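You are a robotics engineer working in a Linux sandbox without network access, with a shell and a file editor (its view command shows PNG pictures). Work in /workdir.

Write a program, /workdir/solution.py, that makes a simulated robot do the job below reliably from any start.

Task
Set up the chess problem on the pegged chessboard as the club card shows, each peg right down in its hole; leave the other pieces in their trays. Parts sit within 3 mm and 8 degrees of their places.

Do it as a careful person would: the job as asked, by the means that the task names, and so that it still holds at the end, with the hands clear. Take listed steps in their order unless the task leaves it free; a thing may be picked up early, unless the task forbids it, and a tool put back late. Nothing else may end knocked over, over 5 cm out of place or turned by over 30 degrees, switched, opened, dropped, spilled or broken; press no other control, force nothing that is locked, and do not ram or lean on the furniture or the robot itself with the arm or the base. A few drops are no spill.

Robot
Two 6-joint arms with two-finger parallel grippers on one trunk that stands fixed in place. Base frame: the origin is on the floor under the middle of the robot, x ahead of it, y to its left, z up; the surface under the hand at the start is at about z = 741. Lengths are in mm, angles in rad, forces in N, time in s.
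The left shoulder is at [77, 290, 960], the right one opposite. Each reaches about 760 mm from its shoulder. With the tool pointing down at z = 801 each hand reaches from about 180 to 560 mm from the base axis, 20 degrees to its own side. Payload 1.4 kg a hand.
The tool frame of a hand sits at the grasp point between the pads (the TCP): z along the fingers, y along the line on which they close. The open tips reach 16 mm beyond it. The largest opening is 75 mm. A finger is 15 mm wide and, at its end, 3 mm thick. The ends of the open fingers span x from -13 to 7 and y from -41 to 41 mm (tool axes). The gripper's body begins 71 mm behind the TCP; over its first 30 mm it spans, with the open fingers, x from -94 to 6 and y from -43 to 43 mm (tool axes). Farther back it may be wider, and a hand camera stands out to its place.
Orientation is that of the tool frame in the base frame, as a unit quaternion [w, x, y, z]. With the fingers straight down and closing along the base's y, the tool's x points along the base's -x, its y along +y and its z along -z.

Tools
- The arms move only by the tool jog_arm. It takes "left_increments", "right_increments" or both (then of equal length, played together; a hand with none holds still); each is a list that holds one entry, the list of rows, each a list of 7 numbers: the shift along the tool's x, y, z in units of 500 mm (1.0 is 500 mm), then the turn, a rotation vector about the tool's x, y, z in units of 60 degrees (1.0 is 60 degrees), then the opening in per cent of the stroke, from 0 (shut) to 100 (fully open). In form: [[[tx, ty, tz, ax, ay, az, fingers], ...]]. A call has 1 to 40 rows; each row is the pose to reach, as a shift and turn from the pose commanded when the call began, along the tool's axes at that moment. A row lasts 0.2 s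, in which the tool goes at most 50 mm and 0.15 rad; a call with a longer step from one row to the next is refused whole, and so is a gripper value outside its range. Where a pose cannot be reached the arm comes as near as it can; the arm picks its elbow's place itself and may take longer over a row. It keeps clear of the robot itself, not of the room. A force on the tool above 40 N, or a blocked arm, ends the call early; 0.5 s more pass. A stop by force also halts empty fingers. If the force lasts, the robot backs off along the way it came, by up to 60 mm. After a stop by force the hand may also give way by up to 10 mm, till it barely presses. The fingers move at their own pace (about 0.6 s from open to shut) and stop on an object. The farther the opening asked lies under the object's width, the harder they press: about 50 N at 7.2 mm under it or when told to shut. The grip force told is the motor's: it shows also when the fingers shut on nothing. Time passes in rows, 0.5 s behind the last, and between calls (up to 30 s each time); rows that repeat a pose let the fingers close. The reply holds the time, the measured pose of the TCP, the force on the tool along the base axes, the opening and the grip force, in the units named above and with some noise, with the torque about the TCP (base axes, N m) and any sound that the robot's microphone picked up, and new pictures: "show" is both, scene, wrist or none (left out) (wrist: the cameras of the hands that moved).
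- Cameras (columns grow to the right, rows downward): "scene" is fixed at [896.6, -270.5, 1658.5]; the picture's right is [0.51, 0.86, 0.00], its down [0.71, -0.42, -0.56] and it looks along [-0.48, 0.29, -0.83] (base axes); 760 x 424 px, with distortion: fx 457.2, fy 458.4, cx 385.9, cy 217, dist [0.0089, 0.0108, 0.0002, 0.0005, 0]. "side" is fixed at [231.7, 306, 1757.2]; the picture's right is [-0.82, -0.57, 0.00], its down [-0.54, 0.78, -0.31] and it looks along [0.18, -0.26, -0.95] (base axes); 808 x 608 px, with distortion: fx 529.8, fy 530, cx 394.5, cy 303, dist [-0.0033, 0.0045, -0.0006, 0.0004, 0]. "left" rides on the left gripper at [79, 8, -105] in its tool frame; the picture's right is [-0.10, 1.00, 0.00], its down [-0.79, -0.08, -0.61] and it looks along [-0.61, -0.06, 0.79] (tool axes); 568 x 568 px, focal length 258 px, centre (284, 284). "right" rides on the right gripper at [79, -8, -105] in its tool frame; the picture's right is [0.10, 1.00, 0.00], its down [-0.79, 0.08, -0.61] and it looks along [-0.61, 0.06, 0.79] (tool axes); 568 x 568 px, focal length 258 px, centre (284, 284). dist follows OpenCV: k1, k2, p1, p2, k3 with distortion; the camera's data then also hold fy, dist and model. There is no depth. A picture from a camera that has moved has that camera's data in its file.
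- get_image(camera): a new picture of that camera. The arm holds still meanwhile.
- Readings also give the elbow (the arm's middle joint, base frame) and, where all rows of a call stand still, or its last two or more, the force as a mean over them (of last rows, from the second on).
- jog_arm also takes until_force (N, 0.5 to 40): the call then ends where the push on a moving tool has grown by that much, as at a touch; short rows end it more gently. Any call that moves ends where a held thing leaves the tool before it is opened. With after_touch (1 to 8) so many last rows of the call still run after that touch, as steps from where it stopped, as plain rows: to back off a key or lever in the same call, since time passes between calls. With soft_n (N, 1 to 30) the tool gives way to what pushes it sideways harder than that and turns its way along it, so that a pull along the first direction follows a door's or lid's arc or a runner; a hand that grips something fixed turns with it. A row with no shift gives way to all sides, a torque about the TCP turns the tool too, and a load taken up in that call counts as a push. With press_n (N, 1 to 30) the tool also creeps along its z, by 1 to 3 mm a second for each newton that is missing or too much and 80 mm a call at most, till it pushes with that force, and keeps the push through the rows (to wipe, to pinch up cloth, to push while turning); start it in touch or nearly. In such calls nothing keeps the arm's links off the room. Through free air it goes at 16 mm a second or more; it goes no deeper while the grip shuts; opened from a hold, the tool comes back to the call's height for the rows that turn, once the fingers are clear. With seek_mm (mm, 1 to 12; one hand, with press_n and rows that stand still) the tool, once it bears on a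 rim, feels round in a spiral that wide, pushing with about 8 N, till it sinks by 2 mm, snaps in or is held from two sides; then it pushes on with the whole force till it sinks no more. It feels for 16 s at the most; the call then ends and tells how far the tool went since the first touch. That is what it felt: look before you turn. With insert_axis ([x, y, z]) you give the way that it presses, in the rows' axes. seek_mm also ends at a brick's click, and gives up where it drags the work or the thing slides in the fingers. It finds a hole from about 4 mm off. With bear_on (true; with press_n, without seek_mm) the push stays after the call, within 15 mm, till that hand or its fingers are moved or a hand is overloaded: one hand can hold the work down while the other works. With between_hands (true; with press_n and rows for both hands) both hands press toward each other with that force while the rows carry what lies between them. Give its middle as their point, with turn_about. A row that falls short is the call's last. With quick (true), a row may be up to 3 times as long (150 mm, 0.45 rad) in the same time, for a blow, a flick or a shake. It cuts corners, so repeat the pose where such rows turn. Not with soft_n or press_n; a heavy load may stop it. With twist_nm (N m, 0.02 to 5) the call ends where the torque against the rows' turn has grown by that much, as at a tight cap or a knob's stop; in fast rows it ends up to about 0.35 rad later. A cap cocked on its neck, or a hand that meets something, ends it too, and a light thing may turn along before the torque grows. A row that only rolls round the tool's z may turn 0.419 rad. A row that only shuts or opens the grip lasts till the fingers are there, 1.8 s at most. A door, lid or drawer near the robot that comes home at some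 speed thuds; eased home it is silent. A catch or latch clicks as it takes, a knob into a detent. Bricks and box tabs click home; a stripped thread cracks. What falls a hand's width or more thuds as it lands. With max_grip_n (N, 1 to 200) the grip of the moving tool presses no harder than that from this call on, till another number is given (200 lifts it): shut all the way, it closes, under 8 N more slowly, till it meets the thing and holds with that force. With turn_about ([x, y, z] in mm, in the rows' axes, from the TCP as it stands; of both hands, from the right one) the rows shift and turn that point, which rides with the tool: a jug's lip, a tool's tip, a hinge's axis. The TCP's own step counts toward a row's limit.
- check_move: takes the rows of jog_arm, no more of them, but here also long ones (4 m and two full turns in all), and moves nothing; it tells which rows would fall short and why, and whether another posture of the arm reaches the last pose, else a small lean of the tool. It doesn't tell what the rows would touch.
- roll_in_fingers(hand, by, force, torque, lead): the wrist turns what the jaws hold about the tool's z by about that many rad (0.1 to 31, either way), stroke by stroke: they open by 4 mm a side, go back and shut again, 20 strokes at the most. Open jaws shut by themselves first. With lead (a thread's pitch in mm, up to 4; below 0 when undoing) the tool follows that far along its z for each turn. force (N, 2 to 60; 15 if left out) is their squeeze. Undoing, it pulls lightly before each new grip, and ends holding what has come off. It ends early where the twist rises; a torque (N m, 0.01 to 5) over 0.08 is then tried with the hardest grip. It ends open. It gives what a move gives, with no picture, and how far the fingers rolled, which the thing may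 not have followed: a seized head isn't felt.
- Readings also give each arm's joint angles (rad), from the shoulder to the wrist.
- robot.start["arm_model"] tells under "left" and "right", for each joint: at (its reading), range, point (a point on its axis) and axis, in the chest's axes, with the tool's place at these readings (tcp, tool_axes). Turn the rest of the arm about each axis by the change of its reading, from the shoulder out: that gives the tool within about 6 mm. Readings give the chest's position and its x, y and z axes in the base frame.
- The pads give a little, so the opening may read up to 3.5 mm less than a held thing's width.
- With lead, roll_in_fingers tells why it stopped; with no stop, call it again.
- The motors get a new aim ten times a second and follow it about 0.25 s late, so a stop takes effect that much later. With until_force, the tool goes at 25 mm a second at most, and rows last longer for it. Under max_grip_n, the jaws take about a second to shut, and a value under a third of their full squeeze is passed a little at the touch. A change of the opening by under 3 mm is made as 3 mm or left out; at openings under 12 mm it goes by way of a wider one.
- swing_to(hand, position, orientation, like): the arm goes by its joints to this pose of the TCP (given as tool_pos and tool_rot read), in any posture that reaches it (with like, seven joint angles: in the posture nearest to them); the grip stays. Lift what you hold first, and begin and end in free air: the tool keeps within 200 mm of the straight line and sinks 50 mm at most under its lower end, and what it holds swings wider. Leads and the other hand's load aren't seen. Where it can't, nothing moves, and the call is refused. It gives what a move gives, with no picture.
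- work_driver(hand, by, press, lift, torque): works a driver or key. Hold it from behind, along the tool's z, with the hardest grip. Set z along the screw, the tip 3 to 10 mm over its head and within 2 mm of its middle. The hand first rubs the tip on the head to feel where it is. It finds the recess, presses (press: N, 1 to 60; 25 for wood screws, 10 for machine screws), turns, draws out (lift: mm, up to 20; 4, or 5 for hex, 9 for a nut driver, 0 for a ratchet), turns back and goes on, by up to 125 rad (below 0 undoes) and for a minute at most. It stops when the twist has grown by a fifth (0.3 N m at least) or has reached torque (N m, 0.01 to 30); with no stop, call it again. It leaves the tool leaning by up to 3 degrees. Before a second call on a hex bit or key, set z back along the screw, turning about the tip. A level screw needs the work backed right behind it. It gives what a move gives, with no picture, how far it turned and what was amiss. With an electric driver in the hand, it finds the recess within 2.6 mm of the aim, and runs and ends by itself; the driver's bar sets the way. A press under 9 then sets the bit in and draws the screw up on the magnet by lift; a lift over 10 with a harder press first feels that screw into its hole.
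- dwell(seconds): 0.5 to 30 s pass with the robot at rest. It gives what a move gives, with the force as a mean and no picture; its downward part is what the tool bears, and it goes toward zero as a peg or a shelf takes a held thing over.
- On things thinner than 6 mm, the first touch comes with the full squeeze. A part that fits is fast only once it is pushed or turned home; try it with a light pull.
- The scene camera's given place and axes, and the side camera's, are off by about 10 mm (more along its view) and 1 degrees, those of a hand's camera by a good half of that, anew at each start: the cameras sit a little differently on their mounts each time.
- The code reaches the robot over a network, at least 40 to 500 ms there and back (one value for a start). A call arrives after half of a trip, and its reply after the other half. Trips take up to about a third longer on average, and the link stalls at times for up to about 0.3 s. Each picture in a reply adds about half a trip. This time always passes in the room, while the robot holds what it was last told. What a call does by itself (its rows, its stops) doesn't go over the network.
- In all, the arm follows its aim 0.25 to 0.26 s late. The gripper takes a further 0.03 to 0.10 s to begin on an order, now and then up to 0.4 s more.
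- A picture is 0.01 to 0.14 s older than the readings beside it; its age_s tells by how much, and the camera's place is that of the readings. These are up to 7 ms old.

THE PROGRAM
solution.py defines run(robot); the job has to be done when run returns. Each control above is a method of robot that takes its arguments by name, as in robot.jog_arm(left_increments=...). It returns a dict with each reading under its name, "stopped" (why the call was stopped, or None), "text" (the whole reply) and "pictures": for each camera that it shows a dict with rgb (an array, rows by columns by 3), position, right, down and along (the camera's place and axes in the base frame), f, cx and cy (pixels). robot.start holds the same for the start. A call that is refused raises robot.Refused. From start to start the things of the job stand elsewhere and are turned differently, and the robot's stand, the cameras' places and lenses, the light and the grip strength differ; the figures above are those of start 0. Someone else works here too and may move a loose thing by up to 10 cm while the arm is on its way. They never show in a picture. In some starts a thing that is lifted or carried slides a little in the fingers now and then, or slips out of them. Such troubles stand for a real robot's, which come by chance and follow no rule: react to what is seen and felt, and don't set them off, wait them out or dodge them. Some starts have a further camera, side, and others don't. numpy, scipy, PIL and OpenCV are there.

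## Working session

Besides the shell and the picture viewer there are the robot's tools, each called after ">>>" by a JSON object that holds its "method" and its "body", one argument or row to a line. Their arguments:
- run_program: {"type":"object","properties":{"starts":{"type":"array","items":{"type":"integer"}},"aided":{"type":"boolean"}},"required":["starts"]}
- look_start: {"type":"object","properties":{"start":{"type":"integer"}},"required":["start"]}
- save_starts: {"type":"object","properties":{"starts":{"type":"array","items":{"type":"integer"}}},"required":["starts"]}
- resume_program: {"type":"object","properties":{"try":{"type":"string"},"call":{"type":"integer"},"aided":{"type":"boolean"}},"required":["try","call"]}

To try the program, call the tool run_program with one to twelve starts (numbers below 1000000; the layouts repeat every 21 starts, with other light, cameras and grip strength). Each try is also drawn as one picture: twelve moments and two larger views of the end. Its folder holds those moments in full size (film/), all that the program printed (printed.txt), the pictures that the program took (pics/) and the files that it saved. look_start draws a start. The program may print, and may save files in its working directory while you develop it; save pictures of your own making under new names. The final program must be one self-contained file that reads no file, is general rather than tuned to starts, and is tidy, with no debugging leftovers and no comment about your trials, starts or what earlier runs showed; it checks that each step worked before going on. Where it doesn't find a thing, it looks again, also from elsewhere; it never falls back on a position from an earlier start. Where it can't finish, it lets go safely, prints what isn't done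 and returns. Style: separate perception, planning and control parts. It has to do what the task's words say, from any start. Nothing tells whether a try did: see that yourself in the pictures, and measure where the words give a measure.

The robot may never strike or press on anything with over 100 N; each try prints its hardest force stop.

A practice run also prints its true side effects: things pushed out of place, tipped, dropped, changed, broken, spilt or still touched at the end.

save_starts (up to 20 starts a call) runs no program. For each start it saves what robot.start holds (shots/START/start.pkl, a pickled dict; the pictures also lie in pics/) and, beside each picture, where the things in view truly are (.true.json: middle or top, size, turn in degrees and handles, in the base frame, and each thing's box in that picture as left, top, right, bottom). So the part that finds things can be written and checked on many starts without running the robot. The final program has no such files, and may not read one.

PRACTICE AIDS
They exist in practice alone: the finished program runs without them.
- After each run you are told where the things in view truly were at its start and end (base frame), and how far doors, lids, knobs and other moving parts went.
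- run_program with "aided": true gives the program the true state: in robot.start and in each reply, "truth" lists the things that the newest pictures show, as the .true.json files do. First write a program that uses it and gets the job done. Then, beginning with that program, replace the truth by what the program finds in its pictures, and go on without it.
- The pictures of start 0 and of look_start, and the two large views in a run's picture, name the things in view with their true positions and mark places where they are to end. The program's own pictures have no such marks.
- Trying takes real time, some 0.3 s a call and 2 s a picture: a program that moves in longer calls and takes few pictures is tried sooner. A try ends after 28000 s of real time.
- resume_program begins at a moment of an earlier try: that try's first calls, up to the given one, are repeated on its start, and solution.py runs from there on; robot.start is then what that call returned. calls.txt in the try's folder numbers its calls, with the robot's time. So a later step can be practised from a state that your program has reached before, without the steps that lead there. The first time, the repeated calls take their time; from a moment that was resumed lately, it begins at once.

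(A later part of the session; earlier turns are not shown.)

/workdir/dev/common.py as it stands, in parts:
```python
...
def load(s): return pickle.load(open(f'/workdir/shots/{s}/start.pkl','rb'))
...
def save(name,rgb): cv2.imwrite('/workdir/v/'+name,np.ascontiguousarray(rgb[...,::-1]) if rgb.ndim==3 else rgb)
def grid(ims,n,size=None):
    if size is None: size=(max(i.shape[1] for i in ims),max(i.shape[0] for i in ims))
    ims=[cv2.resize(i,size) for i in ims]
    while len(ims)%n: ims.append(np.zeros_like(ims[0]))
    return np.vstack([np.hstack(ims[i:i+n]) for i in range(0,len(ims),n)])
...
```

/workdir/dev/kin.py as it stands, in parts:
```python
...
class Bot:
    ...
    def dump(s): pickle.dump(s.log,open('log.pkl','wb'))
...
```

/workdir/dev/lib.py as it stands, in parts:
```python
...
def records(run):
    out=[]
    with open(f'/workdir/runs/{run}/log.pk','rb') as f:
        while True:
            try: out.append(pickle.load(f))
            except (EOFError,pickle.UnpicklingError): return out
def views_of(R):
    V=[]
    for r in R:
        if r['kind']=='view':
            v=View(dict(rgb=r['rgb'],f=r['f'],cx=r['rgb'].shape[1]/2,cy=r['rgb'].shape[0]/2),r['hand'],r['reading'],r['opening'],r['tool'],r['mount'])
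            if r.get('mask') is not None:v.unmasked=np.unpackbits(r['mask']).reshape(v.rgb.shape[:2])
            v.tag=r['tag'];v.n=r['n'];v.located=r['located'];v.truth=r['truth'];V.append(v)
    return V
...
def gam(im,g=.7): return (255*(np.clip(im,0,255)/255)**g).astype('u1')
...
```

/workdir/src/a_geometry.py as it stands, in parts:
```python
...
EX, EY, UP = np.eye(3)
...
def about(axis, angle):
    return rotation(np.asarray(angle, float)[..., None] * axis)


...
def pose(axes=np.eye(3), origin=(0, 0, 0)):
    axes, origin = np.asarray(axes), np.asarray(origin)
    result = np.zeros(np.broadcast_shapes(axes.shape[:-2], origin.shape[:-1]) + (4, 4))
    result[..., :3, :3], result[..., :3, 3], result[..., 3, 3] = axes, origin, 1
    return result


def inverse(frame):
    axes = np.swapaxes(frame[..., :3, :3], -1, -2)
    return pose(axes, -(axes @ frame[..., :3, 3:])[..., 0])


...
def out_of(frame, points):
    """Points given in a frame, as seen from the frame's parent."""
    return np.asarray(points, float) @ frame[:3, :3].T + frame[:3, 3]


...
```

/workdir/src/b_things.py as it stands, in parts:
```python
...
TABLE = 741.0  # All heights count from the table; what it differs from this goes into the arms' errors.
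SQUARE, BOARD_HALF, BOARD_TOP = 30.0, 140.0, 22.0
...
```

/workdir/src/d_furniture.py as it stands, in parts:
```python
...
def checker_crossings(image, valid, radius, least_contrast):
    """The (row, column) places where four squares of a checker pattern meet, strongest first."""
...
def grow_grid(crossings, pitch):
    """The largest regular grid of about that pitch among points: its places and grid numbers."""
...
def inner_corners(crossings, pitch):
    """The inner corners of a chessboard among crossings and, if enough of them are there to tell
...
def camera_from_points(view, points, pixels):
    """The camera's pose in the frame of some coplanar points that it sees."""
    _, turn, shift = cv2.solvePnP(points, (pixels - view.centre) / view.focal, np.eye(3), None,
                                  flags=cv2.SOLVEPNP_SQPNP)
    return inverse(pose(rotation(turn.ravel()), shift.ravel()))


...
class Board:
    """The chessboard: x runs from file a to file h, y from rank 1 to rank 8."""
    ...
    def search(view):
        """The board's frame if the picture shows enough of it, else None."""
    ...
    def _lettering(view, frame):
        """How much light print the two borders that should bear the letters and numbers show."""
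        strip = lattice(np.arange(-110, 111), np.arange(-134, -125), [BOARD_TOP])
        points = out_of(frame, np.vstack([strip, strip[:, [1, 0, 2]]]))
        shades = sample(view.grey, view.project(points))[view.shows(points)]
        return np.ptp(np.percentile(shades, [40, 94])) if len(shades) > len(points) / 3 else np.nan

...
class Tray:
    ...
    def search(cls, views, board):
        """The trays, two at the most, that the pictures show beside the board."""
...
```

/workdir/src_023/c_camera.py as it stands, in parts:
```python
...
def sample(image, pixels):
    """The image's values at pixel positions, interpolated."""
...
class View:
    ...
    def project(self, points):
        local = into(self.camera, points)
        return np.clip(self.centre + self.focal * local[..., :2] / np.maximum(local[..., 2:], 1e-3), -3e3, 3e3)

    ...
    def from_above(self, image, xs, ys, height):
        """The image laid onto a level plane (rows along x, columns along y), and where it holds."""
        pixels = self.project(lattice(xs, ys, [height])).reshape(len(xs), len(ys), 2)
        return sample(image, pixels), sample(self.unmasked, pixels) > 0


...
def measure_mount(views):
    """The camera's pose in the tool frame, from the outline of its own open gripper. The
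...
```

```bash
cd /workdir; cat src/c_camera.py
```

```text
# ======================================================================================
# Perception: pictures, and where the hand cameras truly are.
# ======================================================================================

def sample(image, pixels):
    """The image's values at pixel positions, interpolated."""
    flat = np.asarray(pixels, np.float32).reshape(-1, 2)
    width = min(max(len(flat), 1), 4096)
    padded = np.concatenate([flat, np.zeros((width - len(flat) % width, 2), np.float32)])
    values = cv2.remap(image, padded.reshape(-1, width, 2), None, cv2.INTER_LINEAR)
    return values.reshape((-1,) + image.shape[2:])[:len(flat)].reshape(pixels.shape[:-1] + image.shape[2:])


def find_steps(image, pixels, normals, reach):
    """How far along each normal, within reach pixels, the image rises most (or, if it has
    colours, changes most), and by how much."""
    along = np.arange(-np.ceil(reach) - 1.5, np.ceil(reach) + 1.6, 0.5)
    profile = sample(image, pixels[:, None] + along[:, None] * normals[:, None])
    rise, along = profile[:, 4:] - profile[:, :-4], along[2:-2]
    rise = norm(rise) if rise.ndim == 3 else rise
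    best = 1 + np.argmax((rise * (1 - 0.4 * (along / along[-1])**2))[:, 1:-1], axis=1)
    before, peak, after = (rise[np.arange(len(best)), best + k] for k in (-1, 0, 1))
    fraction = 0.5 * (before - after) / np.minimum(before - 2 * peak + after, -1e-6)
    return along[best] + 0.5 * np.clip(fraction, -1, 1), np.maximum(peak, 0)


def line_points(starts, ends, spacing):
    """Points spread over line segments, the direction at each, and its segment's number."""
    counts = np.maximum(1, np.round(norm(ends - starts) / spacing)).astype(int)
    which = np.repeat(np.arange(len(counts)), counts)
    share = (np.arange(len(which)) - (np.cumsum(counts) - counts)[which] + 0.5) / counts[which]
    return starts[which] + share[:, None] * (ends - starts)[which], unit(ends - starts)[which], which


class View:
    """One picture of a hand camera, with the best estimate of the tool's pose at that moment."""

    def __init__(self, picture, hand, reading, opening, tool, mount):
        self.rgb = np.asarray(picture["rgb"], np.uint8)
        self.focal = float(picture["f"])
        self.centre = np.array([picture["cx"], picture["cy"]], float) - 0.5
        self.hand, self.reading, self.opening = hand, reading, opening
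        self.tool, self.mount = tool, mount
        self.located = []  # The landmarks by which the pose is known.
        self.evidence = None

    @property
    def camera(self):
        return self.tool @ self.mount

    @property
    def eye(self):
        return self.camera[:3, 3]

    @cached_property
    def colour(self):
        return self.rgb.astype(np.float32)

    @cached_property
    def grey(self):
        return np.ascontiguousarray(self.colour[..., 1])

    @cached_property
    def unmasked(self):
        """Nonzero where neither the picture's border nor the camera's own gripper is."""
        outline = self.project(out_of(self.tool, gripper_outline(self.hand, self.opening)))
        height, width = self.rgb.shape[:2]
        corners = [[width / 2 + SIDE[self.hand] * width * k, height + 150] for k in (0.5, -0.5)]
        mask = np.ones((height, width), np.uint8)
        cv2.fillPoly(mask, [np.round(np.vstack([outline, corners])).astype(np.int32)], 0)
        mask[:2] = mask[-2:] = mask[:, :2] = mask[:, -2:] = 0
        return cv2.erode(mask, cv2.getStructuringElement(cv2.MORPH_ELLIPSE, (7, 7)))

    def block(self, balls):
        """Masks what lies behind some balls."""
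        depths = into(self.camera, balls[:, :3])[:, 2]
        balls = balls[depths > balls[:, 3] + 5]
        for rim in self.project(balls[:, None, :3] + balls[:, None, 3:] * BALL_CORNERS):
            cv2.fillConvexPoly(self.unmasked, cv2.convexHull(np.round(rim).astype(np.int32)), 0)

    def project(self, points):
        local = into(self.camera, points)
        return np.clip(self.centre + self.focal * local[..., :2] / np.maximum(local[..., 2:], 1e-3), -3e3, 3e3)

    def rays(self, pixels):
        flat = (pixels - self.centre) / self.focal
        return unit(np.concatenate([flat, np.ones_like(flat[..., :1])], -1) @ self.camera[:3, :3].T)

    def shows(self, points):
        return sample(self.unmasked, self.project(points)) > 0

    def edge_geometry(self, points, tangents):
        """For points on edges: their pixels, the normals in the picture (to the left of the
        tangents), and how many pixels along its normal each point goes per mm of its shift."""
        pixels = self.project(points)
        normals = unit(self.project(points + 0.1 * tangents) - pixels)[:, ::-1] * [1, -1]
        return pixels, normals, self.sensitivity(points, normals)

    def sensitivity(self, points, normals):
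        camera = self.camera
        local = into(camera, points)
        depth = np.maximum(local[:, 2:], 1.0)
        slope = np.c_[normals, -np.sum(normals * local[:, :2], 1, keepdims=True) / depth]
        return (slope * self.focal / depth) @ camera[:3, :3].T

    def from_above(self, image, xs, ys, height):
        """The image laid onto a level plane (rows along x, columns along y), and where it holds."""
        pixels = self.project(lattice(xs, ys, [height])).reshape(len(xs), len(ys), 2)
        return sample(image, pixels), sample(self.unmasked, pixels) > 0


def twist_rows(points, sensitivity, pivot):
    """Pixels per unit of a twist of the points about a pivot."""
    return np.c_[sensitivity, np.cross(points - pivot, sensitivity)]


def measure_mount(views):
    """The camera's pose in the tool frame, from the outline of its own open gripper. The
    mean of several pictures keeps that outline sharp and smears the background."""
    first = views[0]
    mean = np.mean([np.minimum(view.colour.mean(2), 130) for view in views], 0).astype(np.float32)
    outline = gripper_outline(first.hand, first.opening)
    points, tangents, _ = line_points(outline[GRIPPER_EDGES], outline[GRIPPER_EDGES + 1], 2.0)
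    tangents = tangents * SIDE[first.hand]
    probe = View({"rgb": first.rgb, "f": first.focal, "cx": first.centre[0] + 0.5, "cy": first.centre[1] + 0.5},
                 first.hand, None, first.opening, np.eye(4), first.mount)
    for blur, step, count in ((4.0, 2.5, 11), (1.5, 1.0, 3)):
        smooth = cv2.GaussianBlur(np.log(mean + 10), (0, 0), blur)
        shifts = lattice(*[np.arange(-count, count + 1) * step] * 3)
        normals = probe.edge_geometry(points, tangents)[1][::2] * blur
        pixels = probe.project(points[None, ::2] - shifts[:, None])
        contrast = np.clip(sample(smooth, pixels + normals) - sample(smooth, pixels - normals), -0.1, 0.3)
        probe.mount = shifted(probe.mount, shifts[contrast.mean(1).argmax()])
    stiffness = np.array([1e-3] * 3 + [(0.7 * DEG)**-2] * 3)
    for reach in (6, 4, 3, 2, 2, 2):
        pixels, normals, sensitivity = probe.edge_geometry(points, tangents)
        miss, rise = find_steps(mean, pixels, normals, reach)
        rows = -twist_rows(points, sensitivity, probe.eye)
        weight = np.clip(rise / 15, 0, 1) / (1 + (5 * miss / reach)**2) / 0.5**2
        pull = stiffness * twist_between(probe.mount, first.mount)
        probe.mount = twisted(probe.mount, np.linalg.solve(
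            rows.T @ (rows * weight[:, None]) + np.diag(stiffness), rows.T @ (weight * miss) + pull))
    return probe.mount if np.mean((np.abs(miss) < 1) & (rise > 3)) > 0.7 else None


class ArmErrors:
    """How a tool truly lies beside its reading: a Gaussian process over the arm's postures,
    which learns from every picture that shows the board or a tray."""

    SMOOTH = np.array([6.0] * 3 + [1.2 * DEG] * 3)**2
    LOCAL = np.array([1.0] * 3 + [0.2 * DEG] * 3)**2
    PLAY = np.array([0.5] * 3 + [0.1 * DEG] * 3)**2
    JOINT_OFFSET = 2.5 * DEG
    MEMORY = 110

    def __init__(self, hand):
        self.hand, self.readings, self.errors, self.noises = hand, [], [], []
        self.known = self.factor = self.weights = None

    def _describe(self, readings):
        readings = readings.reshape(-1, 4, 4)
        places, axes, _ = arm_chain(self.hand, joints_for(self.hand, readings)[0])
        effects = np.concatenate([np.cross(axes, readings[:, None, :3, 3] - places), axes], -1)
        where = np.c_[readings[:, :3, 3] / 450, readings[:, :3, 2] / 1.8, readings[:, :3, 0] / 3.5]
        return where, effects.transpose(0, 2, 1).reshape(-1, 6) * self.JOINT_OFFSET

    def _covariance(self, a, b):
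        apart = np.sum((a[0][:, None] - b[0][None])**2, -1)
        return (a[1] @ b[1].T + np.kron(np.exp(-apart / 2), np.diag(self.SMOOTH))
                + np.kron(np.exp(-8 * apart), np.diag(self.LOCAL)))

    def learn(self, reading, tool, noise):
        if len(self.readings) == self.MEMORY:
            apart = norm(self.known[0][:, None] - self.known[0][None]) + 1e3 * np.tri(self.MEMORY)
            for record in (self.readings, self.errors, self.noises):
                del record[apart.min(1).argmin()]
        self.readings.append(reading)
        self.errors.append(twist_between(reading, tool))
        self.noises.append(noise + np.diag(self.PLAY))
        self.known = self._describe(np.array(self.readings))
        covariance = self._covariance(self.known, self.known)
        for k, block in enumerate(self.noises):
            covariance[6 * k:6 * k + 6, 6 * k:6 * k + 6] += block
        self.factor = cho_factor(covariance)
        self.weights = cho_solve(self.factor, np.ravel(self.errors))

    def error(self, readings):
        if not self.readings:
            return np.zeros(readings.shape[:-2] + (6,))
        where, effects = self._describe(readings)
        apart = np.sum((where[:, None] - self.known[0][None])**2, -1)
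        weights = self.weights.reshape(-1, 6)
        error = ((effects @ (self.known[1].T @ self.weights)).reshape(-1, 6)
                 + np.exp(-apart / 2) @ weights * self.SMOOTH + np.exp(-8 * apart) @ weights * self.LOCAL
                 + np.exp(-20 * apart[:, -1:]) * weights[-1] * self.PLAY)
        return error.reshape(readings.shape[:-2] + (6,))

    def doubt(self, reading):
        here = self._describe(reading)
        covariance = self._covariance(here, here) + np.diag(self.PLAY)
        if self.readings:
            shared = self._covariance(here, self.known)
            covariance -= shared @ cho_solve(self.factor, shared.T)
        return covariance

    def true_pose(self, reading):
        return twisted(reading, self.error(reading))

    def reading_for(self, tool):
        reading = tool
        for _ in range(3):
            reading = twisted(tool, -self.error(reading))
        return reading


@dataclass
class Sighting:
    """Known points measured in a picture: each is seen on the line through `pixels` that
    lies across `normals`."""
    points: np.ndarray
    pixels: np.ndarray
    normals: np.ndarray
    weights: np.ndarray

    @classmethod
    def of_points(cls, points, pixels, accuracy):
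        return cls(np.repeat(points, 2, 0).reshape(-1, 3), np.repeat(pixels, 2, 0).reshape(-1, 2),
                   np.tile(np.eye(2), (len(points), 1)), np.full(2 * len(points), accuracy**-2.0))

    def __add__(self, other):
        return Sighting(*(np.concatenate(pair) for pair in zip(vars(self).values(), vars(other).values())))

    def misses(self, view):
        return np.sum((self.pixels - view.project(self.points)) * self.normals, 1)

    def agreeing(self, view):
        return np.exp(-self.misses(view)**2) * (self.weights > 0)


def adjust_view(view, sighting, expected, doubt, tolerance):
    """Moves the view's tool pose to where the sighting and the expected pose agree best.
    Returns what the sighting alone tells: an information matrix and its pull on the pose."""
    stiffness = np.linalg.inv(doubt)
    for slack in (4, 2, 1, 1):
        miss = sighting.misses(view)
        rows = -twist_rows(sighting.points, view.sensitivity(sighting.points, sighting.normals), view.tool[:3, 3])
        weight = sighting.weights / (1 + (miss / (slack * tolerance))**2)**2
        information, pull = rows.T @ (rows * weight[:, None]), rows.T @ (weight * miss)
        step = np.linalg.solve(information + stiffness, pull + stiffness @ twist_between(view.tool, expected))
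        view.tool = twisted(view.tool, step)
    return information, pull - information @ step
```

```bash
cd /workdir; cat src/d_furniture.py; cat dev/show.py
```

```text
# ======================================================================================
# Perception: the board and the trays.
# ======================================================================================

def checker_crossings(image, valid, radius, least_contrast):
    """The (row, column) places where four squares of a checker pattern meet, strongest first."""
    span = np.arange(-radius - 1, radius + 2)
    offsets = span[:, None] + 1j * span[None]
    ring = np.exp(-(np.abs(offsets) - radius)**2)

    def harmonic(order):
        kernel = ring * np.exp(1j * order * np.angle(offsets)) / ring.sum()
        return np.hypot(cv2.filter2D(image, -1, kernel.real), cv2.filter2D(image, -1, kernel.imag))

    response = (harmonic(2) - 1.5 * harmonic(1)) * ndimage.binary_erosion(valid, iterations=radius)
    response = cv2.GaussianBlur(response, (0, 0), 0.7)
    peaks = np.argwhere((response == ndimage.maximum_filter(response, 2 * radius + 1))
                        & (response > least_contrast / 6))
    return peaks[np.argsort(-response[tuple(peaks.T)])].astype(float)


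def warp(homography, points):
    return cv2.perspectiveTransform(np.asarray(points, float).reshape(-1, 1, 2), homography).reshape(np.shape(points))


def grow_grid(crossings, pitch):
    """The largest regular grid of about that pitch among points: its places and grid numbers."""
    best = np.zeros((0, 2)), np.zeros((0, 2))
    for seed in crossings[:30]:
        steps = [step for step in crossings - seed if 0.72 * pitch < norm(step) < 1.28 * pitch]
        pairs = [(a, b) for a in steps for b in steps if a[0] * b[1] - a[1] * b[0] > 0.9 * norm(a) * norm(b)]
        if not pairs:
            continue
        mapping = np.linalg.inv(np.vstack([np.c_[pairs[0][0], pairs[0][1], seed], UP]))
        for extent in (1, 2, 3, 4, 6, 6):
            numbers = warp(mapping, crossings)
            fits = (norm(numbers - np.round(numbers)) < 0.18) & (np.abs(numbers).max(1) < extent + 0.5)
            mapping = cv2.findHomography(crossings[fits], np.round(numbers[fits]))[0] if fits.sum() > 5 else None
            if mapping is None:
                break
        if mapping is not None and fits.sum() > len(best[0]):
            best = crossings[fits], np.round(numbers[fits])
    return best


def inner_corners(crossings, pitch):
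    """The inner corners of a chessboard among crossings and, if enough of them are there to tell
    which they are, their grid numbers from 0 to 6."""
    places, numbers = grow_grid(crossings, pitch)
    windows = np.abs(numbers - lattice(range(-6, 7), range(-6, 7))[:, None, :2]).max(-1) <= 3
    second, first = windows[np.argsort(windows.sum(1))[-2:]]
    if first.sum() < max(30, second.sum() + 2):
        return places[first], None
    return places[first], numbers[first] - numbers[first].min(0)


def camera_from_points(view, points, pixels):
    """The camera's pose in the frame of some coplanar points that it sees."""
    _, turn, shift = cv2.solvePnP(points, (pixels - view.centre) / view.focal, np.eye(3), None,
                                  flags=cv2.SOLVEPNP_SQPNP)
    return inverse(pose(rotation(turn.ravel()), shift.ravel()))


def set_level(frame):
    return pose(about(UP, bearing(frame[:3, 0])), [*frame[:2, 3], TABLE])


class Board:
    """The chessboard: x runs from file a to file h, y from rank 1 to rank 8."""

    def __init__(self, frame):
        self.frame = frame

    @property
    def away(self):
        """The direction along the board's edges that leads away from the robot."""
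        return max(DICE @ self.frame[:3, :3].T, key=lambda way: way[0])

    @property
    def marks(self):
        return out_of(self.frame, lattice(*[np.arange(-3, 4) * SQUARE] * 2, [BOARD_TOP]))

    def hole(self, square):
        file, rank = ord(square[0]) - ord("a"), int(square[1]) - 1
        return out_of(self.frame, [(file - 3.5) * SQUARE, (rank - 3.5) * SQUARE, BOARD_TOP])

    @staticmethod
    def search(view):
        """The board's frame if the picture shows enough of it, else None."""
        xs, ys, top = np.arange(200, 900, 2.0), np.arange(-500, 600, 2.0), TABLE + BOARD_TOP
        crossings = checker_crossings(*view.from_above(np.log(view.grey + 10), xs, ys, top), 4, 0.36)
        places, numbers = inner_corners(crossings, SQUARE / 2)
        if numbers is None:
            return None
        places = np.c_[xs[0] + 2 * places[:, 0], ys[0] + 2 * places[:, 1], np.full(len(places), top)]
        points = np.c_[(numbers - 3) * SQUARE, np.full(len(places), BOARD_TOP)]
        frame = view.camera @ inverse(camera_from_points(view, points, view.project(places)))
        turns = [frame @ pose(about(UP, k * np.pi / 2)) for k in range(4)]
        diagonal = [[k + 9, k, BOARD_TOP] for k in (np.arange(8) - 3.5) * SQUARE]
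        shades = [np.median(sample(view.grey, view.project(out_of(turn, diagonal)))) for turn in turns[:2]]
        turns = turns[int(np.argmin(shades))::2]
        lettering = [Board._lettering(view, turn) / max(shades) for turn in turns]
        if not np.all(np.isfinite(lettering)) or abs(lettering[0] - lettering[1]) < 0.15:
            return None
        return turns[int(np.argmax(lettering))]

    @staticmethod
    def _lettering(view, frame):
        """How much light print the two borders that should bear the letters and numbers show."""
        strip = lattice(np.arange(-110, 111), np.arange(-134, -125), [BOARD_TOP])
        points = out_of(frame, np.vstack([strip, strip[:, [1, 0, 2]]]))
        shades = sample(view.grey, view.project(points))[view.shows(points)]
        return np.ptp(np.percentile(shades, [40, 94])) if len(shades) > len(points) / 3 else np.nan

    def sight(self, view, reach):
        """Finds the squares' corners within reach mm of where the view's pose expects them."""
        half = 12 + int(2 * min(reach, 12))
        span = np.arange(-half, half + 1) / 2
        patch = lattice(span, span).reshape(len(span), len(span), 3)
        ramp = np.clip(np.arange(-12, 13) / 2, -1, 1)
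        template = np.outer(ramp, ramp).astype(np.float32)
        points, pixels, strays = [], [], 0
        for i, j in itertools.product(range(-4, 5), repeat=2):
            corner = np.array([i * SQUARE, j * SQUARE, BOARD_TOP])
            place = out_of(self.frame, corner)
            if not view.shows(place + lattice([-4, 4], [-4, 4])).all() or unit(view.eye - place)[2] < 0.17:
                continue
            image = sample(view.grey, view.project(out_of(self.frame, corner + patch)))
            match = cv2.matchTemplate(image, template * (1 if (i + j) % 2 else -1), cv2.TM_CCOEFF_NORMED)
            row, column = np.unravel_index(match.argmax(), match.shape)
            if match[row, column] < 0.9:
                continue
            if max(abs(i), abs(j)) == 4:
                strays += 1
                continue
            found = cv2.cornerSubPix(cv2.GaussianBlur(image, (0, 0), 1.2), np.float32([[column + 12, row + 12]]),
                                     (8, 8), (-1, -1), (3, 15, 0.02))[0]
            points.append(place)
            pixels.append(view.project(out_of(self.frame, corner + [*(found[::-1] - half) / 2, 0])))
        return Sighting.of_points(*(([], []) if strays > 1 else (points, pixels)), 0.25)


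def rectangle(middle, half, height=0.0):
    """The corners of a level rectangle, anticlockwise."""
    return np.c_[middle + half * np.array([[-1, -1], [1, -1], [1, 1], [-1, 1]]), np.full(4, height)]


def behind_box(eye, points, low, high):
    """Which points a box hides from an eye; all in the box's frame."""
    way = eye - points
    way = np.where(np.abs(way) < 1e-6, 1e-6, way)
    a, b = (low - points) / way, (high - points) / way
    return np.maximum(np.minimum(a, b).max(-1), 0) < np.minimum(np.maximum(a, b).min(-1), 1)


class Tray:
    """A shallow wooden tray with a rack of six holes."""

    def __init__(self, frame):
        self.frame = frame

    @property
    def marks(self):
        rim = rectangle(0, TRAY_HALF, RIM_TOP)
        return out_of(self.frame, np.vstack([RACK_HOLES, RACK_HOLES, line_points(rim, np.roll(rim, 1, 0), 60.0)[0]]))

    def gap(self, point):
        """How far a point lies outside the tray's outline."""
        return (np.abs(into(self.frame, point)[:2]) - TRAY_HALF).max()

    @classmethod
    def search(cls, views, board):
        """The trays, two at the most, that the pictures show beside the board."""
        step, half = 5.0, 46
        xs, ys = np.arange(100, 1000, step), board.frame[1, 3] + np.arange(-750, 750, step)
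        off_board = np.abs(into(board.frame, lattice(xs, ys))[:, :2]).max(1).reshape(len(xs), -1) - BOARD_HALF
        total, count = np.zeros((2, len(xs), len(ys)))
        for view in views:
            image, valid = view.from_above(cv2.GaussianBlur(view.colour, (0, 0), 1), xs, ys, TABLE + TRAY_FLOOR)
            valid &= off_board > 12
            warmth = np.log((image[..., 0] + 8) / (image[..., 2] + 8))
            plain = np.percentile(warmth[valid & (off_board < 60)], 30)
            total += np.clip((warmth - plain - 0.2) / 0.08, -1, 1) * valid
            count += valid
        evidence = (total / np.maximum(count, 1)).astype(np.float32)
        span, headings, matches = np.arange(-half, half + 1) * step, np.arange(0, 180, 2) * DEG, []
        for heading in headings:
            beyond = (np.abs(lattice(span, span) @ about(UP, heading))[:, :2] - TRAY_HALF).max(1)
            inner, outer = beyond < 0, (beyond > 0) & (beyond < 22)
            template = (inner / inner.sum() - outer / outer.sum()).reshape(len(span), -1) / 2
            matches.append(cv2.matchTemplate(evidence, template.astype(np.float32), cv2.TM_CCORR))
        matches, trays = np.array(matches), []
        while len(trays) < 2 and matches.max() > 0.45:
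            best, row, column = np.unravel_index(matches.argmax(), matches.shape)
            apart = np.abs(np.indices(matches.shape[1:]).T - [row, column]).max(-1).T
            crosswise, guesses = np.cos(2 * (headings - headings[best])) < 0, []
            for turns in (~crosswise, crosswise):
                turn, row, column = np.unravel_index(np.argmax(matches * (apart < 14) * turns[:, None, None]), matches.shape)
                frames = [pose(about(UP, headings[turn] + flip), [xs[row + half], ys[column + half], TABLE])
                          for flip in (0, np.pi)]
                guesses.append(cls(min(frames, key=lambda frame: cls._rack_hue(views, frame))))
            agreements = [guess.fit(views) for guess in guesses]
            if max(agreements) > 0.5:
                trays.append(guesses[np.argmax(agreements)])
            matches[:, apart < half] = 0
        return trays

    @staticmethod
    def _rack_hue(views, frame):
        """Green over red where the rack should be; the rack's wood is redder than the floor's."""
        strip = out_of(frame, lattice(np.arange(-70, 71, 4), np.arange(-80, -49, 4), [RACK_TOP]))
        colours = np.vstack([sample(view.colour, view.project(strip))[view.shows(strip)] for view in views]) + 1
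        return np.median(colours[:, 1] / colours[:, 0]) if len(colours) else 1.0

    def fit(self, views):
        """Shifts and turns the tray onto its edges in pictures of known pose; tells how well it fits."""
        for reach in (14, 8, 5, 2, 2):
            sightings = [self.sight(view, reach) for view in views]
            rows = np.vstack([twist_rows(s.points, view.sensitivity(s.points, s.normals), self.frame[:3, 3])
                              for view, s in zip(views, sightings)]) * [1, 1, 0, 0, 0, 1]
            miss = np.concatenate([s.misses(view) for view, s in zip(views, sightings)])
            weight = np.concatenate([s.weights for s in sightings]) / (1 + (3 * miss / reach)**2)
            self.frame = twisted(self.frame, np.linalg.solve(rows.T @ (rows * weight[:, None]) + 1e-2 * np.eye(6),
                                                             rows.T @ (weight * miss)))
        agreeing = np.concatenate([s.agreeing(view) for view, s in zip(views, sightings)])
        return agreeing.sum() / max(len(agreeing), 200)

    def hides(self, eye, points, margin=0.0):
        """Which points lie behind the rack or the rim."""
        eye, points = into(self.frame, eye), into(self.frame, points)
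        hidden = np.zeros(points.shape[:-1], bool)
        for low, high in SEEN_TRAY[1:]:
            hidden |= behind_box(eye, points, low - margin, high + margin)
        return hidden

    def _outline(self, view, middle, half, foot, top):
        """Points and tangents along a box's outline: the foot of its near sides, else their top."""
        corners = rectangle(middle, half)
        ahead = unit(np.roll(corners, -1, 0) - corners)
        points, tangents, _ = line_points(corners + 8 * ahead, np.roll(corners, -1, 0) - 8 * ahead, 6.0)
        near = np.sum(np.cross(tangents, UP) * (into(self.frame, view.eye) - points), 1) > 0
        points[:, 2] = np.where(near, foot, top)
        return out_of(self.frame, points), tangents @ self.frame[:3, :3].T, near

    def sight(self, view, reach):
        """Finds the tray's outline, the rack's edges and its empty holes within about reach mm."""
        around = out_of(self.frame, line_points(rectangle(0, TRAY_HALF + 14),
                                                np.roll(rectangle(0, TRAY_HALF + 14), 1, 0), 10.0)[0])
        table = sample(view.colour, view.project(around[view.shows(around)])) + 1
        cast = np.percentile(table[:, 0] / table[:, 2], 30) if len(table) else 1.0
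        wood = np.maximum(view.colour[..., 0] - np.float32(cast) * view.colour[..., 2], -3)
        points, tangents, _ = self._outline(view, 0, TRAY_HALF, 3.0, RIM_OUTLINE)
        sighting = self._sight_edges(view, wood, points, tangents, reach, 1.2)
        sighting += self._sight_holes(view, min(reach, 20))
        if reach <= 5:
            points, tangents, near = self._outline(view, RACK_MIDDLE, RACK_HALF, RACK_TOP - 0.4, RACK_TOP)
            sighting += self._sight_edges(view, view.grey, points[near], tangents[near], reach, 1.2)
        return sighting

    def _sight_edges(self, view, image, points, tangents, reach, accuracy):
        keep = view.shows(points) & ~self.hides(view.eye, points, -0.5) & (unit(view.eye - points)[:, 2] > 0.3)
        points = points[keep]
        pixels, normals, sensitivity = view.edge_geometry(points, tangents[keep])
        scale = np.median(norm(sensitivity)) if len(points) else 1.0
        miss, rise = find_steps(cv2.GaussianBlur(image, (0, 0), 0.9), pixels, normals, max(2.0, reach * scale))
        pixels = pixels + miss[:, None] * normals
        weights = np.clip((rise - 3) / 10, 0, 1) * (sample(view.unmasked, pixels) > 0)
        return Sighting(points, pixels, normals, weights / accuracy**2)

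    def _sight_holes(self, view, reach):
        half = 11 + int(2 * reach)
        span = np.arange(-half, half + 1) / 2
        patch = lattice(span, span).reshape(len(span), len(span), 3)
        disc = np.arange(-11, 12) / 2
        template = np.clip(np.hypot(disc[:, None], disc) - HOLE_RADIUS + 0.5, 0, 1).astype(np.float32)
        points, pixels = [], []
        for hole in out_of(self.frame, RACK_HOLES):
            if not view.shows(hole + lattice([-5, 5], [-5, 5])).all():
                continue
            match = cv2.matchTemplate(sample(view.grey, view.project(hole + patch)), template, cv2.TM_CCOEFF_NORMED)
            if match.max() > 0.82:
                middle = np.array(ndimage.center_of_mass(np.maximum(match - match.max() + 0.12, 0)))
                points.append(hole)
                pixels.append(view.project(hole + [*(middle + 11 - half) / 2, 0]))
        return Sighting.of_points(points, pixels, 0.4)


def is_missing(view, landmark):
    """Tells if a registered view has a plain sight of a landmark's place, and doesn't show it there."""
    rays = view.eye - landmark.marks
    in_sight = view.shows(landmark.marks) & (unit(rays)[:, 2] > 0.35) & (norm(rays) < 400)
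    return in_sight.sum() > 15 and landmark not in view.located


def register(view, landmarks, doubt):
    """Corrects the view's pose by the board or trays, chiefly the first of them, and notes which of
    them fit. Returns the tool pose that the picture alone tells and its covariance, or None."""
    expected, best, most, view.located = view.tool, None, 0, []
    for reaches in ((6, 4, 2), (14, 8, 5, 3, 2), (28, 14, 8, 5, 3, 2)):
        view.tool = expected
        for reach in reaches:
            sightings = [landmark.sight(view, reach) for landmark in landmarks]
            sighting = sum((replace(further, weights=0.1 * further.weights) for further in sightings[1:]), sightings[0])
            information, pull = adjust_view(view, sighting, expected, doubt * reaches[0] / 2, 0.6 * reach)
        counts = np.array([sighting.agreeing(view).sum() for sighting in sightings])
        shares = counts / [len(sighting.points) + 1 for sighting in sightings]
        counts *= shares > 0.58
        if counts.sum() > 9 and counts[0] + 0.1 * counts.sum() > most:
            best, most = (view.tool, information, pull), counts[0] + 0.1 * counts.sum() + 3
            view.located = list(itertools.compress(landmarks, counts))
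            if counts[0] > 24 and shares[0] > 0.82:
                break
    if best is None:
        view.tool = expected
        return None
    view.tool, information, pull = best
    covariance = np.linalg.inv(information + np.diag(np.array([50.0] * 3 + [0.2] * 3)**-2))
    return twisted(view.tool, covariance @ pull), covariance
"show.py run [first last] : all views, with fitted pieces"
from lib import *
run=sys.argv[1];R=records(run);V=views_of(R)
if len(sys.argv)>2:V=[v for v in V if int(sys.argv[2])<=v.n<=int(sys.argv[3])]
ims=[]
for v in V:
    im=gam(v.rgb).copy()
    for r in R:
        if r['kind']=='fit' and v.n in r['views']:
            p=Piece(r['piece'][0],SHAPES[r['piece'][1]],r['piece'][2])
            for a in v.project(p.outline(v)[0])[::2]:cv2.circle(im,tuple(a.round().astype(int).tolist()),1,(0,255,0),-1)
    cv2.putText(im,f'{v.n} {v.hand[0]} {v.tag}',(5,25),0,.9,(255,255,0),2);ims.append(im)
n=min(5,int(np.ceil(np.sqrt(len(ims)*1.3))));s=min(568,1500//n);save('show.png',grid(ims,n,(s,s)))
```

```bash
cd /workdir/dev; export OMP_NUM_THREADS=1 OPENBLAS_NUM_THREADS=1; cat > q40.py <<'E'
from lib import *
R=records('026_start29');V=views_of(R)[:4]
print([v.n for v in V],[v.opening for v in V])
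mean=np.mean([v.colour for v in V],0)
ims=[v.rgb for v in V[:2]]+[gam(mean)]
m=measure_mount(V);print(m)
print([Board.search(v) is not None for v in V])
save('show.png',grid(ims,3,(500,500)))
E
python q40.py
```

```text
[3, 5, 7, 9] [74.9, 74.9, 74.9, 74.9]
[[ -0.11  -0.79  -0.61  77.78]
 [  0.99  -0.08  -0.07   3.41]
 [  0.    -0.61   0.79 -98.47]
 [  0.     0.     0.     1.  ]]
[False, False, False, False]
```

View /workdir/v/show.png

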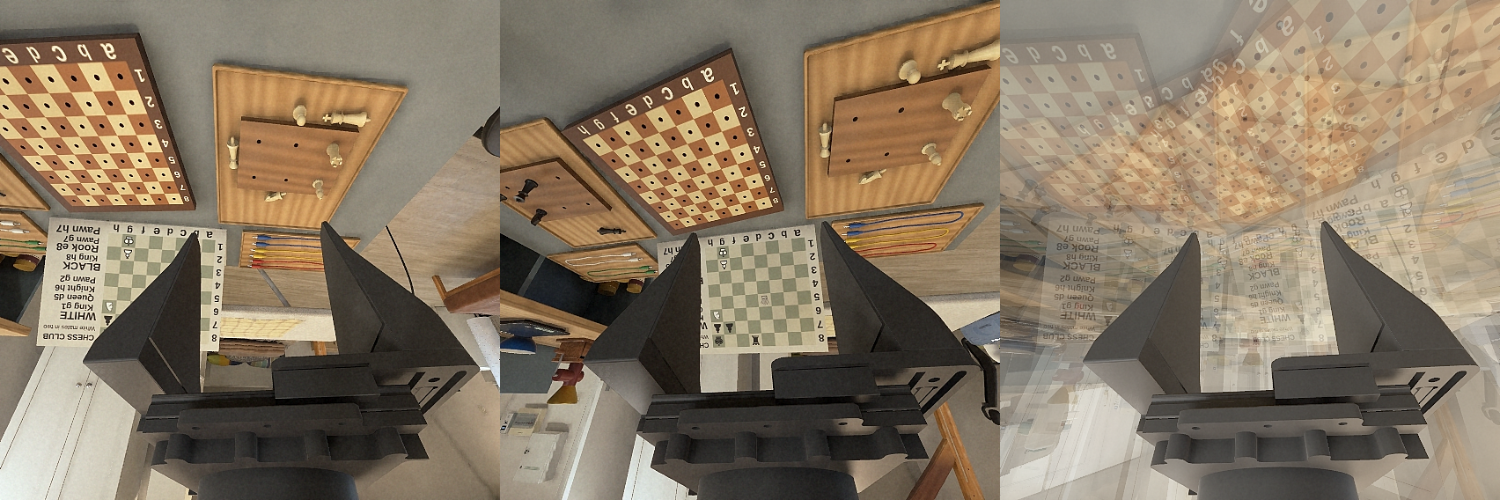

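```bash
cd /workdir/dev; export OMP_NUM_THREADS=1 OPENBLAS_NUM_THREADS=1; cat > q40.py <<'E'
from lib import *
R=records('026_start29');V=views_of(R)[:8]
ims=[]
for view in V:
    xs, ys, top = np.arange(200, 900, 2.0), np.arange(-500, 600, 2.0), TABLE + BOARD_TOP
    im,valid=view.from_above(np.log(view.grey + 10), xs, ys, top)
    crossings = checker_crossings(im,valid, 4, 0.36)
    p,n=grow_grid(crossings,SQUARE/2)
    places, numbers = inner_corners(crossings, SQUARE / 2)
    print(len(crossings),len(p),len(places),numbers is not None)
    c=view.from_above(view.colour, xs, ys, top)[0].astype('u1').copy()
    for k,q in enumerate(crossings):cv2.circle(c,(int(q[1]),int(q[0])),2,(0,255,0) if k<30 else (0,0,255),-1)
    ims.append(c)
    if numbers is None: continue
    places = np.c_[xs[0] + 2 * places[:, 0], ys[0] + 2 * places[:, 1], np.full(len(places), top)]
    points = np.c_[(numbers - 3) * SQUARE, np.full(len(places), BOARD_TOP)]
    frame = view.camera @ inverse(camera_from_points(view, points, view.project(places)))
    turns = [frame @ pose(about(UP, k * np.pi / 2)) for k in range(4)]
    diagonal = [[k + 9, k, BOARD_TOP] for k in (np.arange(8) - 3.5) * SQUARE]
    shades = [np.median(sample(view.grey, view.project(out_of(turn, diagonal)))) for turn in turns[:2]]
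    turns = turns[int(np.argmin(shades))::2]
    print(shades,[Board._lettering(view, turn) / max(shades) for turn in turns])
save('show.png',grid(ims[:4],2))
E
python q40.py
```

```text
229 0 0 False
274 16 16 False
228 0 0 False
193 0 0 False
203 0 0 False
210 0 0 False
225 0 0 False
200 0 0 False
```

View /workdir/v/show.png

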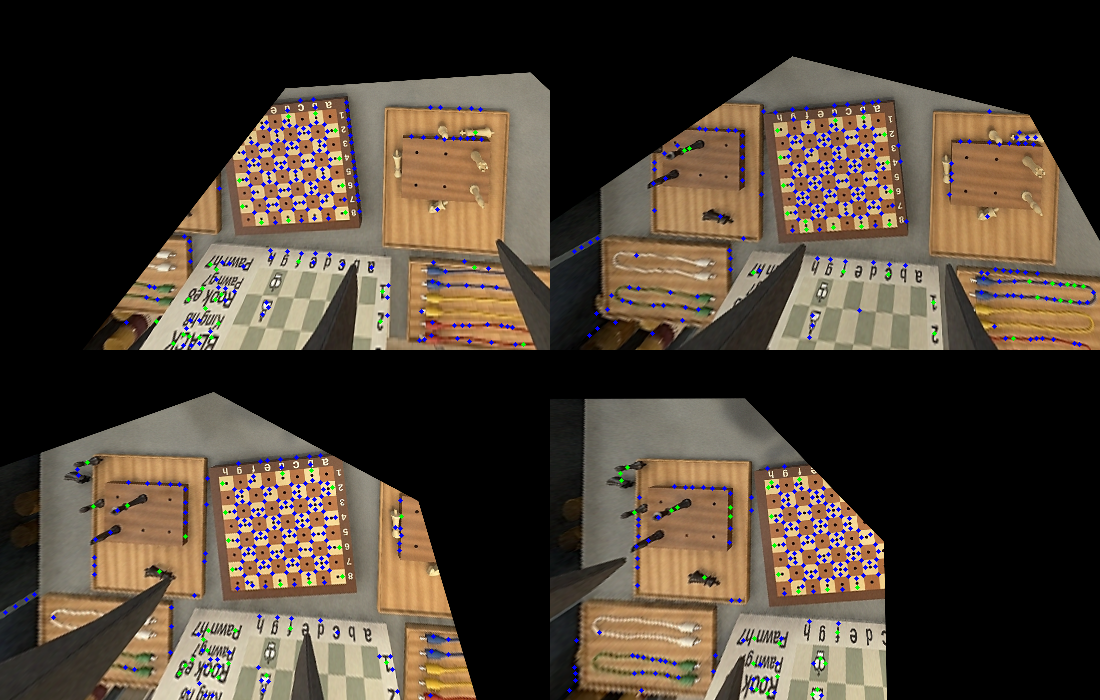

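```bash
cd /workdir/dev; export OMP_NUM_THREADS=1 OPENBLAS_NUM_THREADS=1; cat ../src/f_card.py; ls ../shots | wc -l; du -sh ../runs; df -h /workdir | tail -1
```

```text
# ======================================================================================
# Perception: the club card, which leans behind the board.
# ======================================================================================

def symmetric(*halves):
    """Outlines made from their right halves."""
    return [half + [(-x, y) for x, y in half[::-1]] for half in halves]


# The parts of the printed chess figures: x from a square's middle, y from its top, 32 to a square.
FIGURES = {
    "king": symmetric([(0, 4.5), (1, 5.8), (0, 7), (1.2, 9.3), (0, 11), (0, 20.2)], [(6.5, 20.2), (6.3, 26)],
                      [(0, 11), (2, 9.7), (5, 9.3), (8.5, 11), (10.3, 14.5), (9, 18), (6.5, 20.2)]),
    "queen": symmetric([(0, 6), (1.5, 18.5), (5, 6.5), (4.5, 18.5), (8.5, 11), (5, 20)],
                       [(5.5, 19), (6.5, 23)], [(5.5, 23), (6.5, 26)]),
    "bishop": symmetric([(0, 4), (1.5, 5.5), (0, 7), (4.5, 12), (5, 15.5), (3, 19)], [(3, 19), (3.7, 22.5)],
                        [(1.5, 22.5), (9.5, 24.5), (9.5, 26.7), (0, 25.5)]),
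    "rook": symmetric([(2, 4), (1, 7), (5.5, 6.5), (5.5, 4), (8.5, 4), (6.5, 8.5)], [(5.5, 9.5), (5.5, 22.5)],
                      [(8, 24), (8.5, 26)]),
    "pawn": symmetric([(1, 4.7), (1.8, 6.4), (1, 8.5)], [(1.5, 9), (3.6, 11), (4, 14), (2, 16.7)],
                      [(2.5, 16.7), (6, 19), (8, 22.5), (8.5, 25.8)]),
    "knight": [[(-5.5, 5.3), (-2.7, 6.2), (0, 4.8), (1.7, 8.5), (5, 12.5), (7.3, 18), (8.3, 26.7), (-5.7, 26.7),
                (-5, 22.5), (-0.3, 17.3), (-4, 21.3), (-7, 21), (-8.3, 18), (-6.7, 10)]]}


class Card:
    """Gathers pictures of the card's diagram and reads the problem from them."""

    MIDDLE = np.array([275.0, 0.0, 133.0])  # Roughly, from the board's frame along the base's axes.
    UPWARD = np.array([np.sin(29 * DEG), 0.0, np.cos(29 * DEG)])
    CELL, CELL_SIZE = 32, 34.0  # A square of the diagram, in pixels of the straightened picture and in mm.
    BLANK = 0.035  # An empty square's brightness varies by less than this share.

    def __init__(self, board):
        self.middle = board.frame[:3, 3] + self.MIDDLE
        self.patches = {square: [] for square in SQUARES}

    def _diagram_pixels(self, view):
        """For each pixel of the straightened diagram, its place in a view; None if it isn't found."""
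        cell = self.CELL
        grid = lattice(np.arange(-6 * cell, 6 * cell), np.arange(-10 * cell, 8 * cell))[:, :2] * self.CELL_SIZE / cell
        pixels = view.project(self.middle - grid @ [self.UPWARD, EY]).reshape(12 * cell, -1, 2)
        ramp = np.clip(np.arange(-8, 9) / 2, -1, 1).astype(np.float32)
        match = np.abs(cv2.matchTemplate(sample(view.colour.mean(2), pixels), np.outer(ramp, ramp), cv2.TM_CCOEFF_NORMED))
        peaks = np.argwhere((match == ndimage.maximum_filter(match, cell // 2)) & (match > 0.8))
        places, numbers = inner_corners(8.0 + peaks[np.argsort(-match[tuple(peaks.T)])], cell)
        if numbers is None:
            return None
        quarter_turns = np.round(unit(np.linalg.lstsq(numbers - numbers.mean(0), places, rcond=None)[0]))
        mapping = cv2.findHomography(((numbers - 3) @ quarter_turns + 4) * cell - 0.5, pixels[tuple(places.astype(int).T)])[0]
        return None if mapping is None else warp(mapping, np.indices((8 * cell, 8 * cell)).transpose(1, 2, 0))

    def take_in(self, view):
        pixels, cell = self._diagram_pixels(view), self.CELL
        for square in SQUARES if pixels is not None else ():
            top, left = (8 - int(square[1])) * cell, (ord(square[0]) - ord("a")) * cell
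            inner = pixels[top + 3:top + cell - 3, left + 3:left + cell - 3]
            if sample(view.unmasked, inner).all():
                patch = sample(view.colour, inner).mean(2)
                self.patches[square].append(patch.ravel() / np.median(patch[:, [0, -1]]))

    @cached_property
    def _patterns(self):
        """Each figure at some offsets and blurs, as terms of a patch: light, then filling and lines."""
        span, patterns = np.arange(3, self.CELL - 3), []
        places = lattice(span, span)[:, 1::-1]
        for (kind, parts), blur in itertools.product(FIGURES.items(), (0.7, 1.2, 1.8)):
            outlines = [np.int32(np.round(8 * np.add(part, [self.CELL / 2, 0]))) for part in parts]
            filling, lines = np.zeros((2, 8 * self.CELL, 8 * self.CELL), np.float32)
            drawing = np.dstack([cv2.fillPoly(filling, outlines, 1), cv2.polylines(lines, outlines, True, 1, 8)])
            drawing = cv2.GaussianBlur(drawing, (0, 0), 8 * blur)
            for offset in lattice(*[[-0.8, 0, 0.8]] * 2)[:, :2]:
                patterns.append((kind, np.c_[np.ones(len(places)), places, sample(drawing, 8 * (places + offset + 0.5))]))
        return patterns

    def _figure(self, patch):
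        """The colour and kind of the figure in a patch, or None; and how clearly it is that."""
        light = self._patterns[0][1][:, :3]
        unevenness = np.std(patch - light @ np.linalg.lstsq(light, patch, rcond=None)[0])
        if unevenness < self.BLANK:
            return None, self.BLANK / (unevenness + 0.01)
        misfits = {}
        for kind, terms in self._patterns:
            weights = np.linalg.solve(terms.T @ terms, terms.T @ patch)
            name = "black" if weights[3] < -0.3 else "white", kind
            misfits[name] = min(misfits.get(name, np.inf), np.hypot(np.std(patch - terms @ weights), 0.015))
        misfits[None] = unevenness * 0.85
        first, second = sorted(misfits, key=misfits.get)[:2]
        return first, misfits[second] / misfits[first]

    def read(self, clarity):
        """The figures by their squares, or None if any square isn't seen with that clarity."""
        if not all(self.patches.values()):
            return None
        figures = {square: self._figure(np.mean(patches, 0)) for square, patches in self.patches.items()}
        problem = {square: name for square, (name, _) in figures.items() if name}
        kings = sorted(colour for colour, kind in problem.values() if kind == "king")
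        return problem if kings == sorted(COLOURS) and min(clear for _, clear in figures.values()) > clarity else None
40
21G	../runs
/dev/vda        252G   23G   59G  28% /
```

```bash
cd /workdir/dev; export OMP_NUM_THREADS=1 OPENBLAS_NUM_THREADS=1; cat > ex_over.py <<'E'
"collects overview and card views of all runs into /workdir/over/<start>.pk"
from lib import *
os.makedirs('/workdir/over',exist_ok=True)
for d in sorted(glob.glob('/workdir/runs/*/log.pk'))[::-1]:
    run=d.split('/')[-2];st=run.split('start')[1]
    if os.path.exists(f'/workdir/over/{st}.pk'):continue
    out=[]
    with open(d,'rb') as f:
        while True:
            try:r=pickle.load(f)
            except Exception:break
            if not isinstance(r,dict):break
            if r.get('kind')=='view' and r.get('tag') in('over','card') and r['n']<70:out.append(r)
            if r.get('kind')=='scene':out.append(r)
            if r.get('call',0)>120:break
    if sum(r.get('tag')=='over' for r in out)>=8:pickle.dump(out,open(f'/workdir/over/{st}.pk','wb'));print(run,len(out),end='; ')
E
python ex_over.py
cat > q41.py <<'E'
from lib import *
import lib
def cc(image, valid, radius, least_contrast):
    span = np.arange(-radius - 1, radius + 2)
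    offsets = span[:, None] + 1j * span[None]
    ring = np.exp(-(np.abs(offsets) - radius)**2)
    image=cv2.medianBlur(image,5) if MODE&1 else image
    def harmonic(values,order):
        kernel = ring * np.exp(1j * order * np.angle(offsets)) / ring.sum()
        return np.hypot(cv2.filter2D(values, -1, kernel.real), cv2.filter2D(values, -1, kernel.imag))
    response = (harmonic(image,2) - 1.5 * harmonic(image,1))
    if MODE&2:
        spread=np.sqrt(np.maximum(harmonic(image**2,0)-harmonic(image,0)**2,0))
        response=3*(harmonic(image,2)-0.47*spread)
    response = response* ndimage.binary_erosion(valid, iterations=radius)
    response = cv2.GaussianBlur(response, (0, 0), 0.7)
    peaks = np.argwhere((response == ndimage.maximum_filter(response, 2 * radius + 1)) & (response > least_contrast / 6))
    N.append(len(peaks))
    return peaks[np.argsort(-response[tuple(peaks.T)])].astype(float)
lib.checker_crossings=cc
tot=np.zeros(4,int)
for f in sorted(glob.glob('/workdir/over/*.pk')):
    V=[v for v in views_of(pickle.load(open(f,'rb'))) if v.tag=='over'][:8];s=''
    for MODE in range(4):
        N=[];ok=[Board.search(v) is not None for v in V];tot[MODE]+=sum(ok);s+=' '+''.join('.#'[o] for o in ok)+' %3d'%np.mean(N)
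    print('%5s'%f.split('/')[-1][:-3],s)
print(tot)
E
python q41.py
```

```text
026_start6 14; 026_start40 11; 026_start39 11; 026_start38 13; 026_start31 13; 026_start29 33; 026_start26 11; 026_start21 15; 026_start16 15; 026_start13 11; 025_start30 15; 025_start23 11; 023_start5 11; 023_start20 14; 023_start19 11; 023_start17 11; 023_start15 14; 023_start14 11; 021_start4 11; 021_start3 11; 021_start2 11; 021_start12 11; 021_start11 13; 021_start10 13; 020_start8 11; 020_start0 12; 016_start9 11; 016_start7 11; 016_start18 11; 015_start1 13;     0  ####.### 109 ####.###  54 ####.###  60 ####.###  56
    1  ##...### 154 ####.###  62 ####.###  60 ####.###  62
   10  ###..### 132 ###..###  60 ###..###  61 ###..###  62
   11  ###..###  91 ###..###  52 ###..###  61 ###...##  56
   12  ###..### 118 ###..###  53 ###..###  54 ###..###  52
   13  .#######  84 ########  53 .#######  62 .#######  56
   14  ####.### 104 ####..##  47 ####.###  65 ####.###  58
   15  .##...## 126 ###....#  51 ###...##  61 ###...##  59
   16  ###..### 148 ###..###  59 ###..###  64 ###..###  59
   17  ###..### 125 ###..###  51 ###..###  55 ###..###  50
   18  ####.### 107 ####.###  55 ####.###  74 ####.###  63
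   19  ###..### 104 ###..###  51 ###..###  52 ###..###  52
    2  ###...## 100 ###..###  47 ###...##  51 ###...##  50
   20  ####.### 144 ####.###  59 ####.###  64 ####.###  63
   21  ####.### 132 ####.###  56 ####.###  61 ####.###  56
   23  ###...##  88 ###...##  47 ###...##  52 ###...##  50
   26  ###..### 132 ###..###  57 ###..###  55 ###..###  56
   29  ........ 220 ###.####  88 ###.####  65 ###.####  77
    3  ###..###  91 ###..###  50 ###..###  62 ###..###  56
   30  ###..### 120 ###..###  56 ###..###  61 ###..###  57
   31  ###..##. 184 ###..###  69 ###..###  63 ###..###  67
   38  ###..### 133 ###..###  56 ###..###  55 ###..###  55
   39  ####.### 126 ####.###  62 ####.###  61 ####.###  59
    4  ###..### 130 ###..###  55 ###..###  57 ###..###  54
   40  ###..###  64 ###..###  43 ###..###  53 ###..###  48
    5  ###..###  70 ###..###  47 ###..###  58 ###..###  51
    6  ###..### 139 ###..###  62 ###..###  56 ###..###  59
    7  ######## 104 ########  56 ########  73 ########  64
    8  ###.#### 132 ###.####  58 ###.####  57 ###.####  57
    9  ###..### 101 ###..###  48 ###..###  56 ###..###  52
[178 189 189 188]
```

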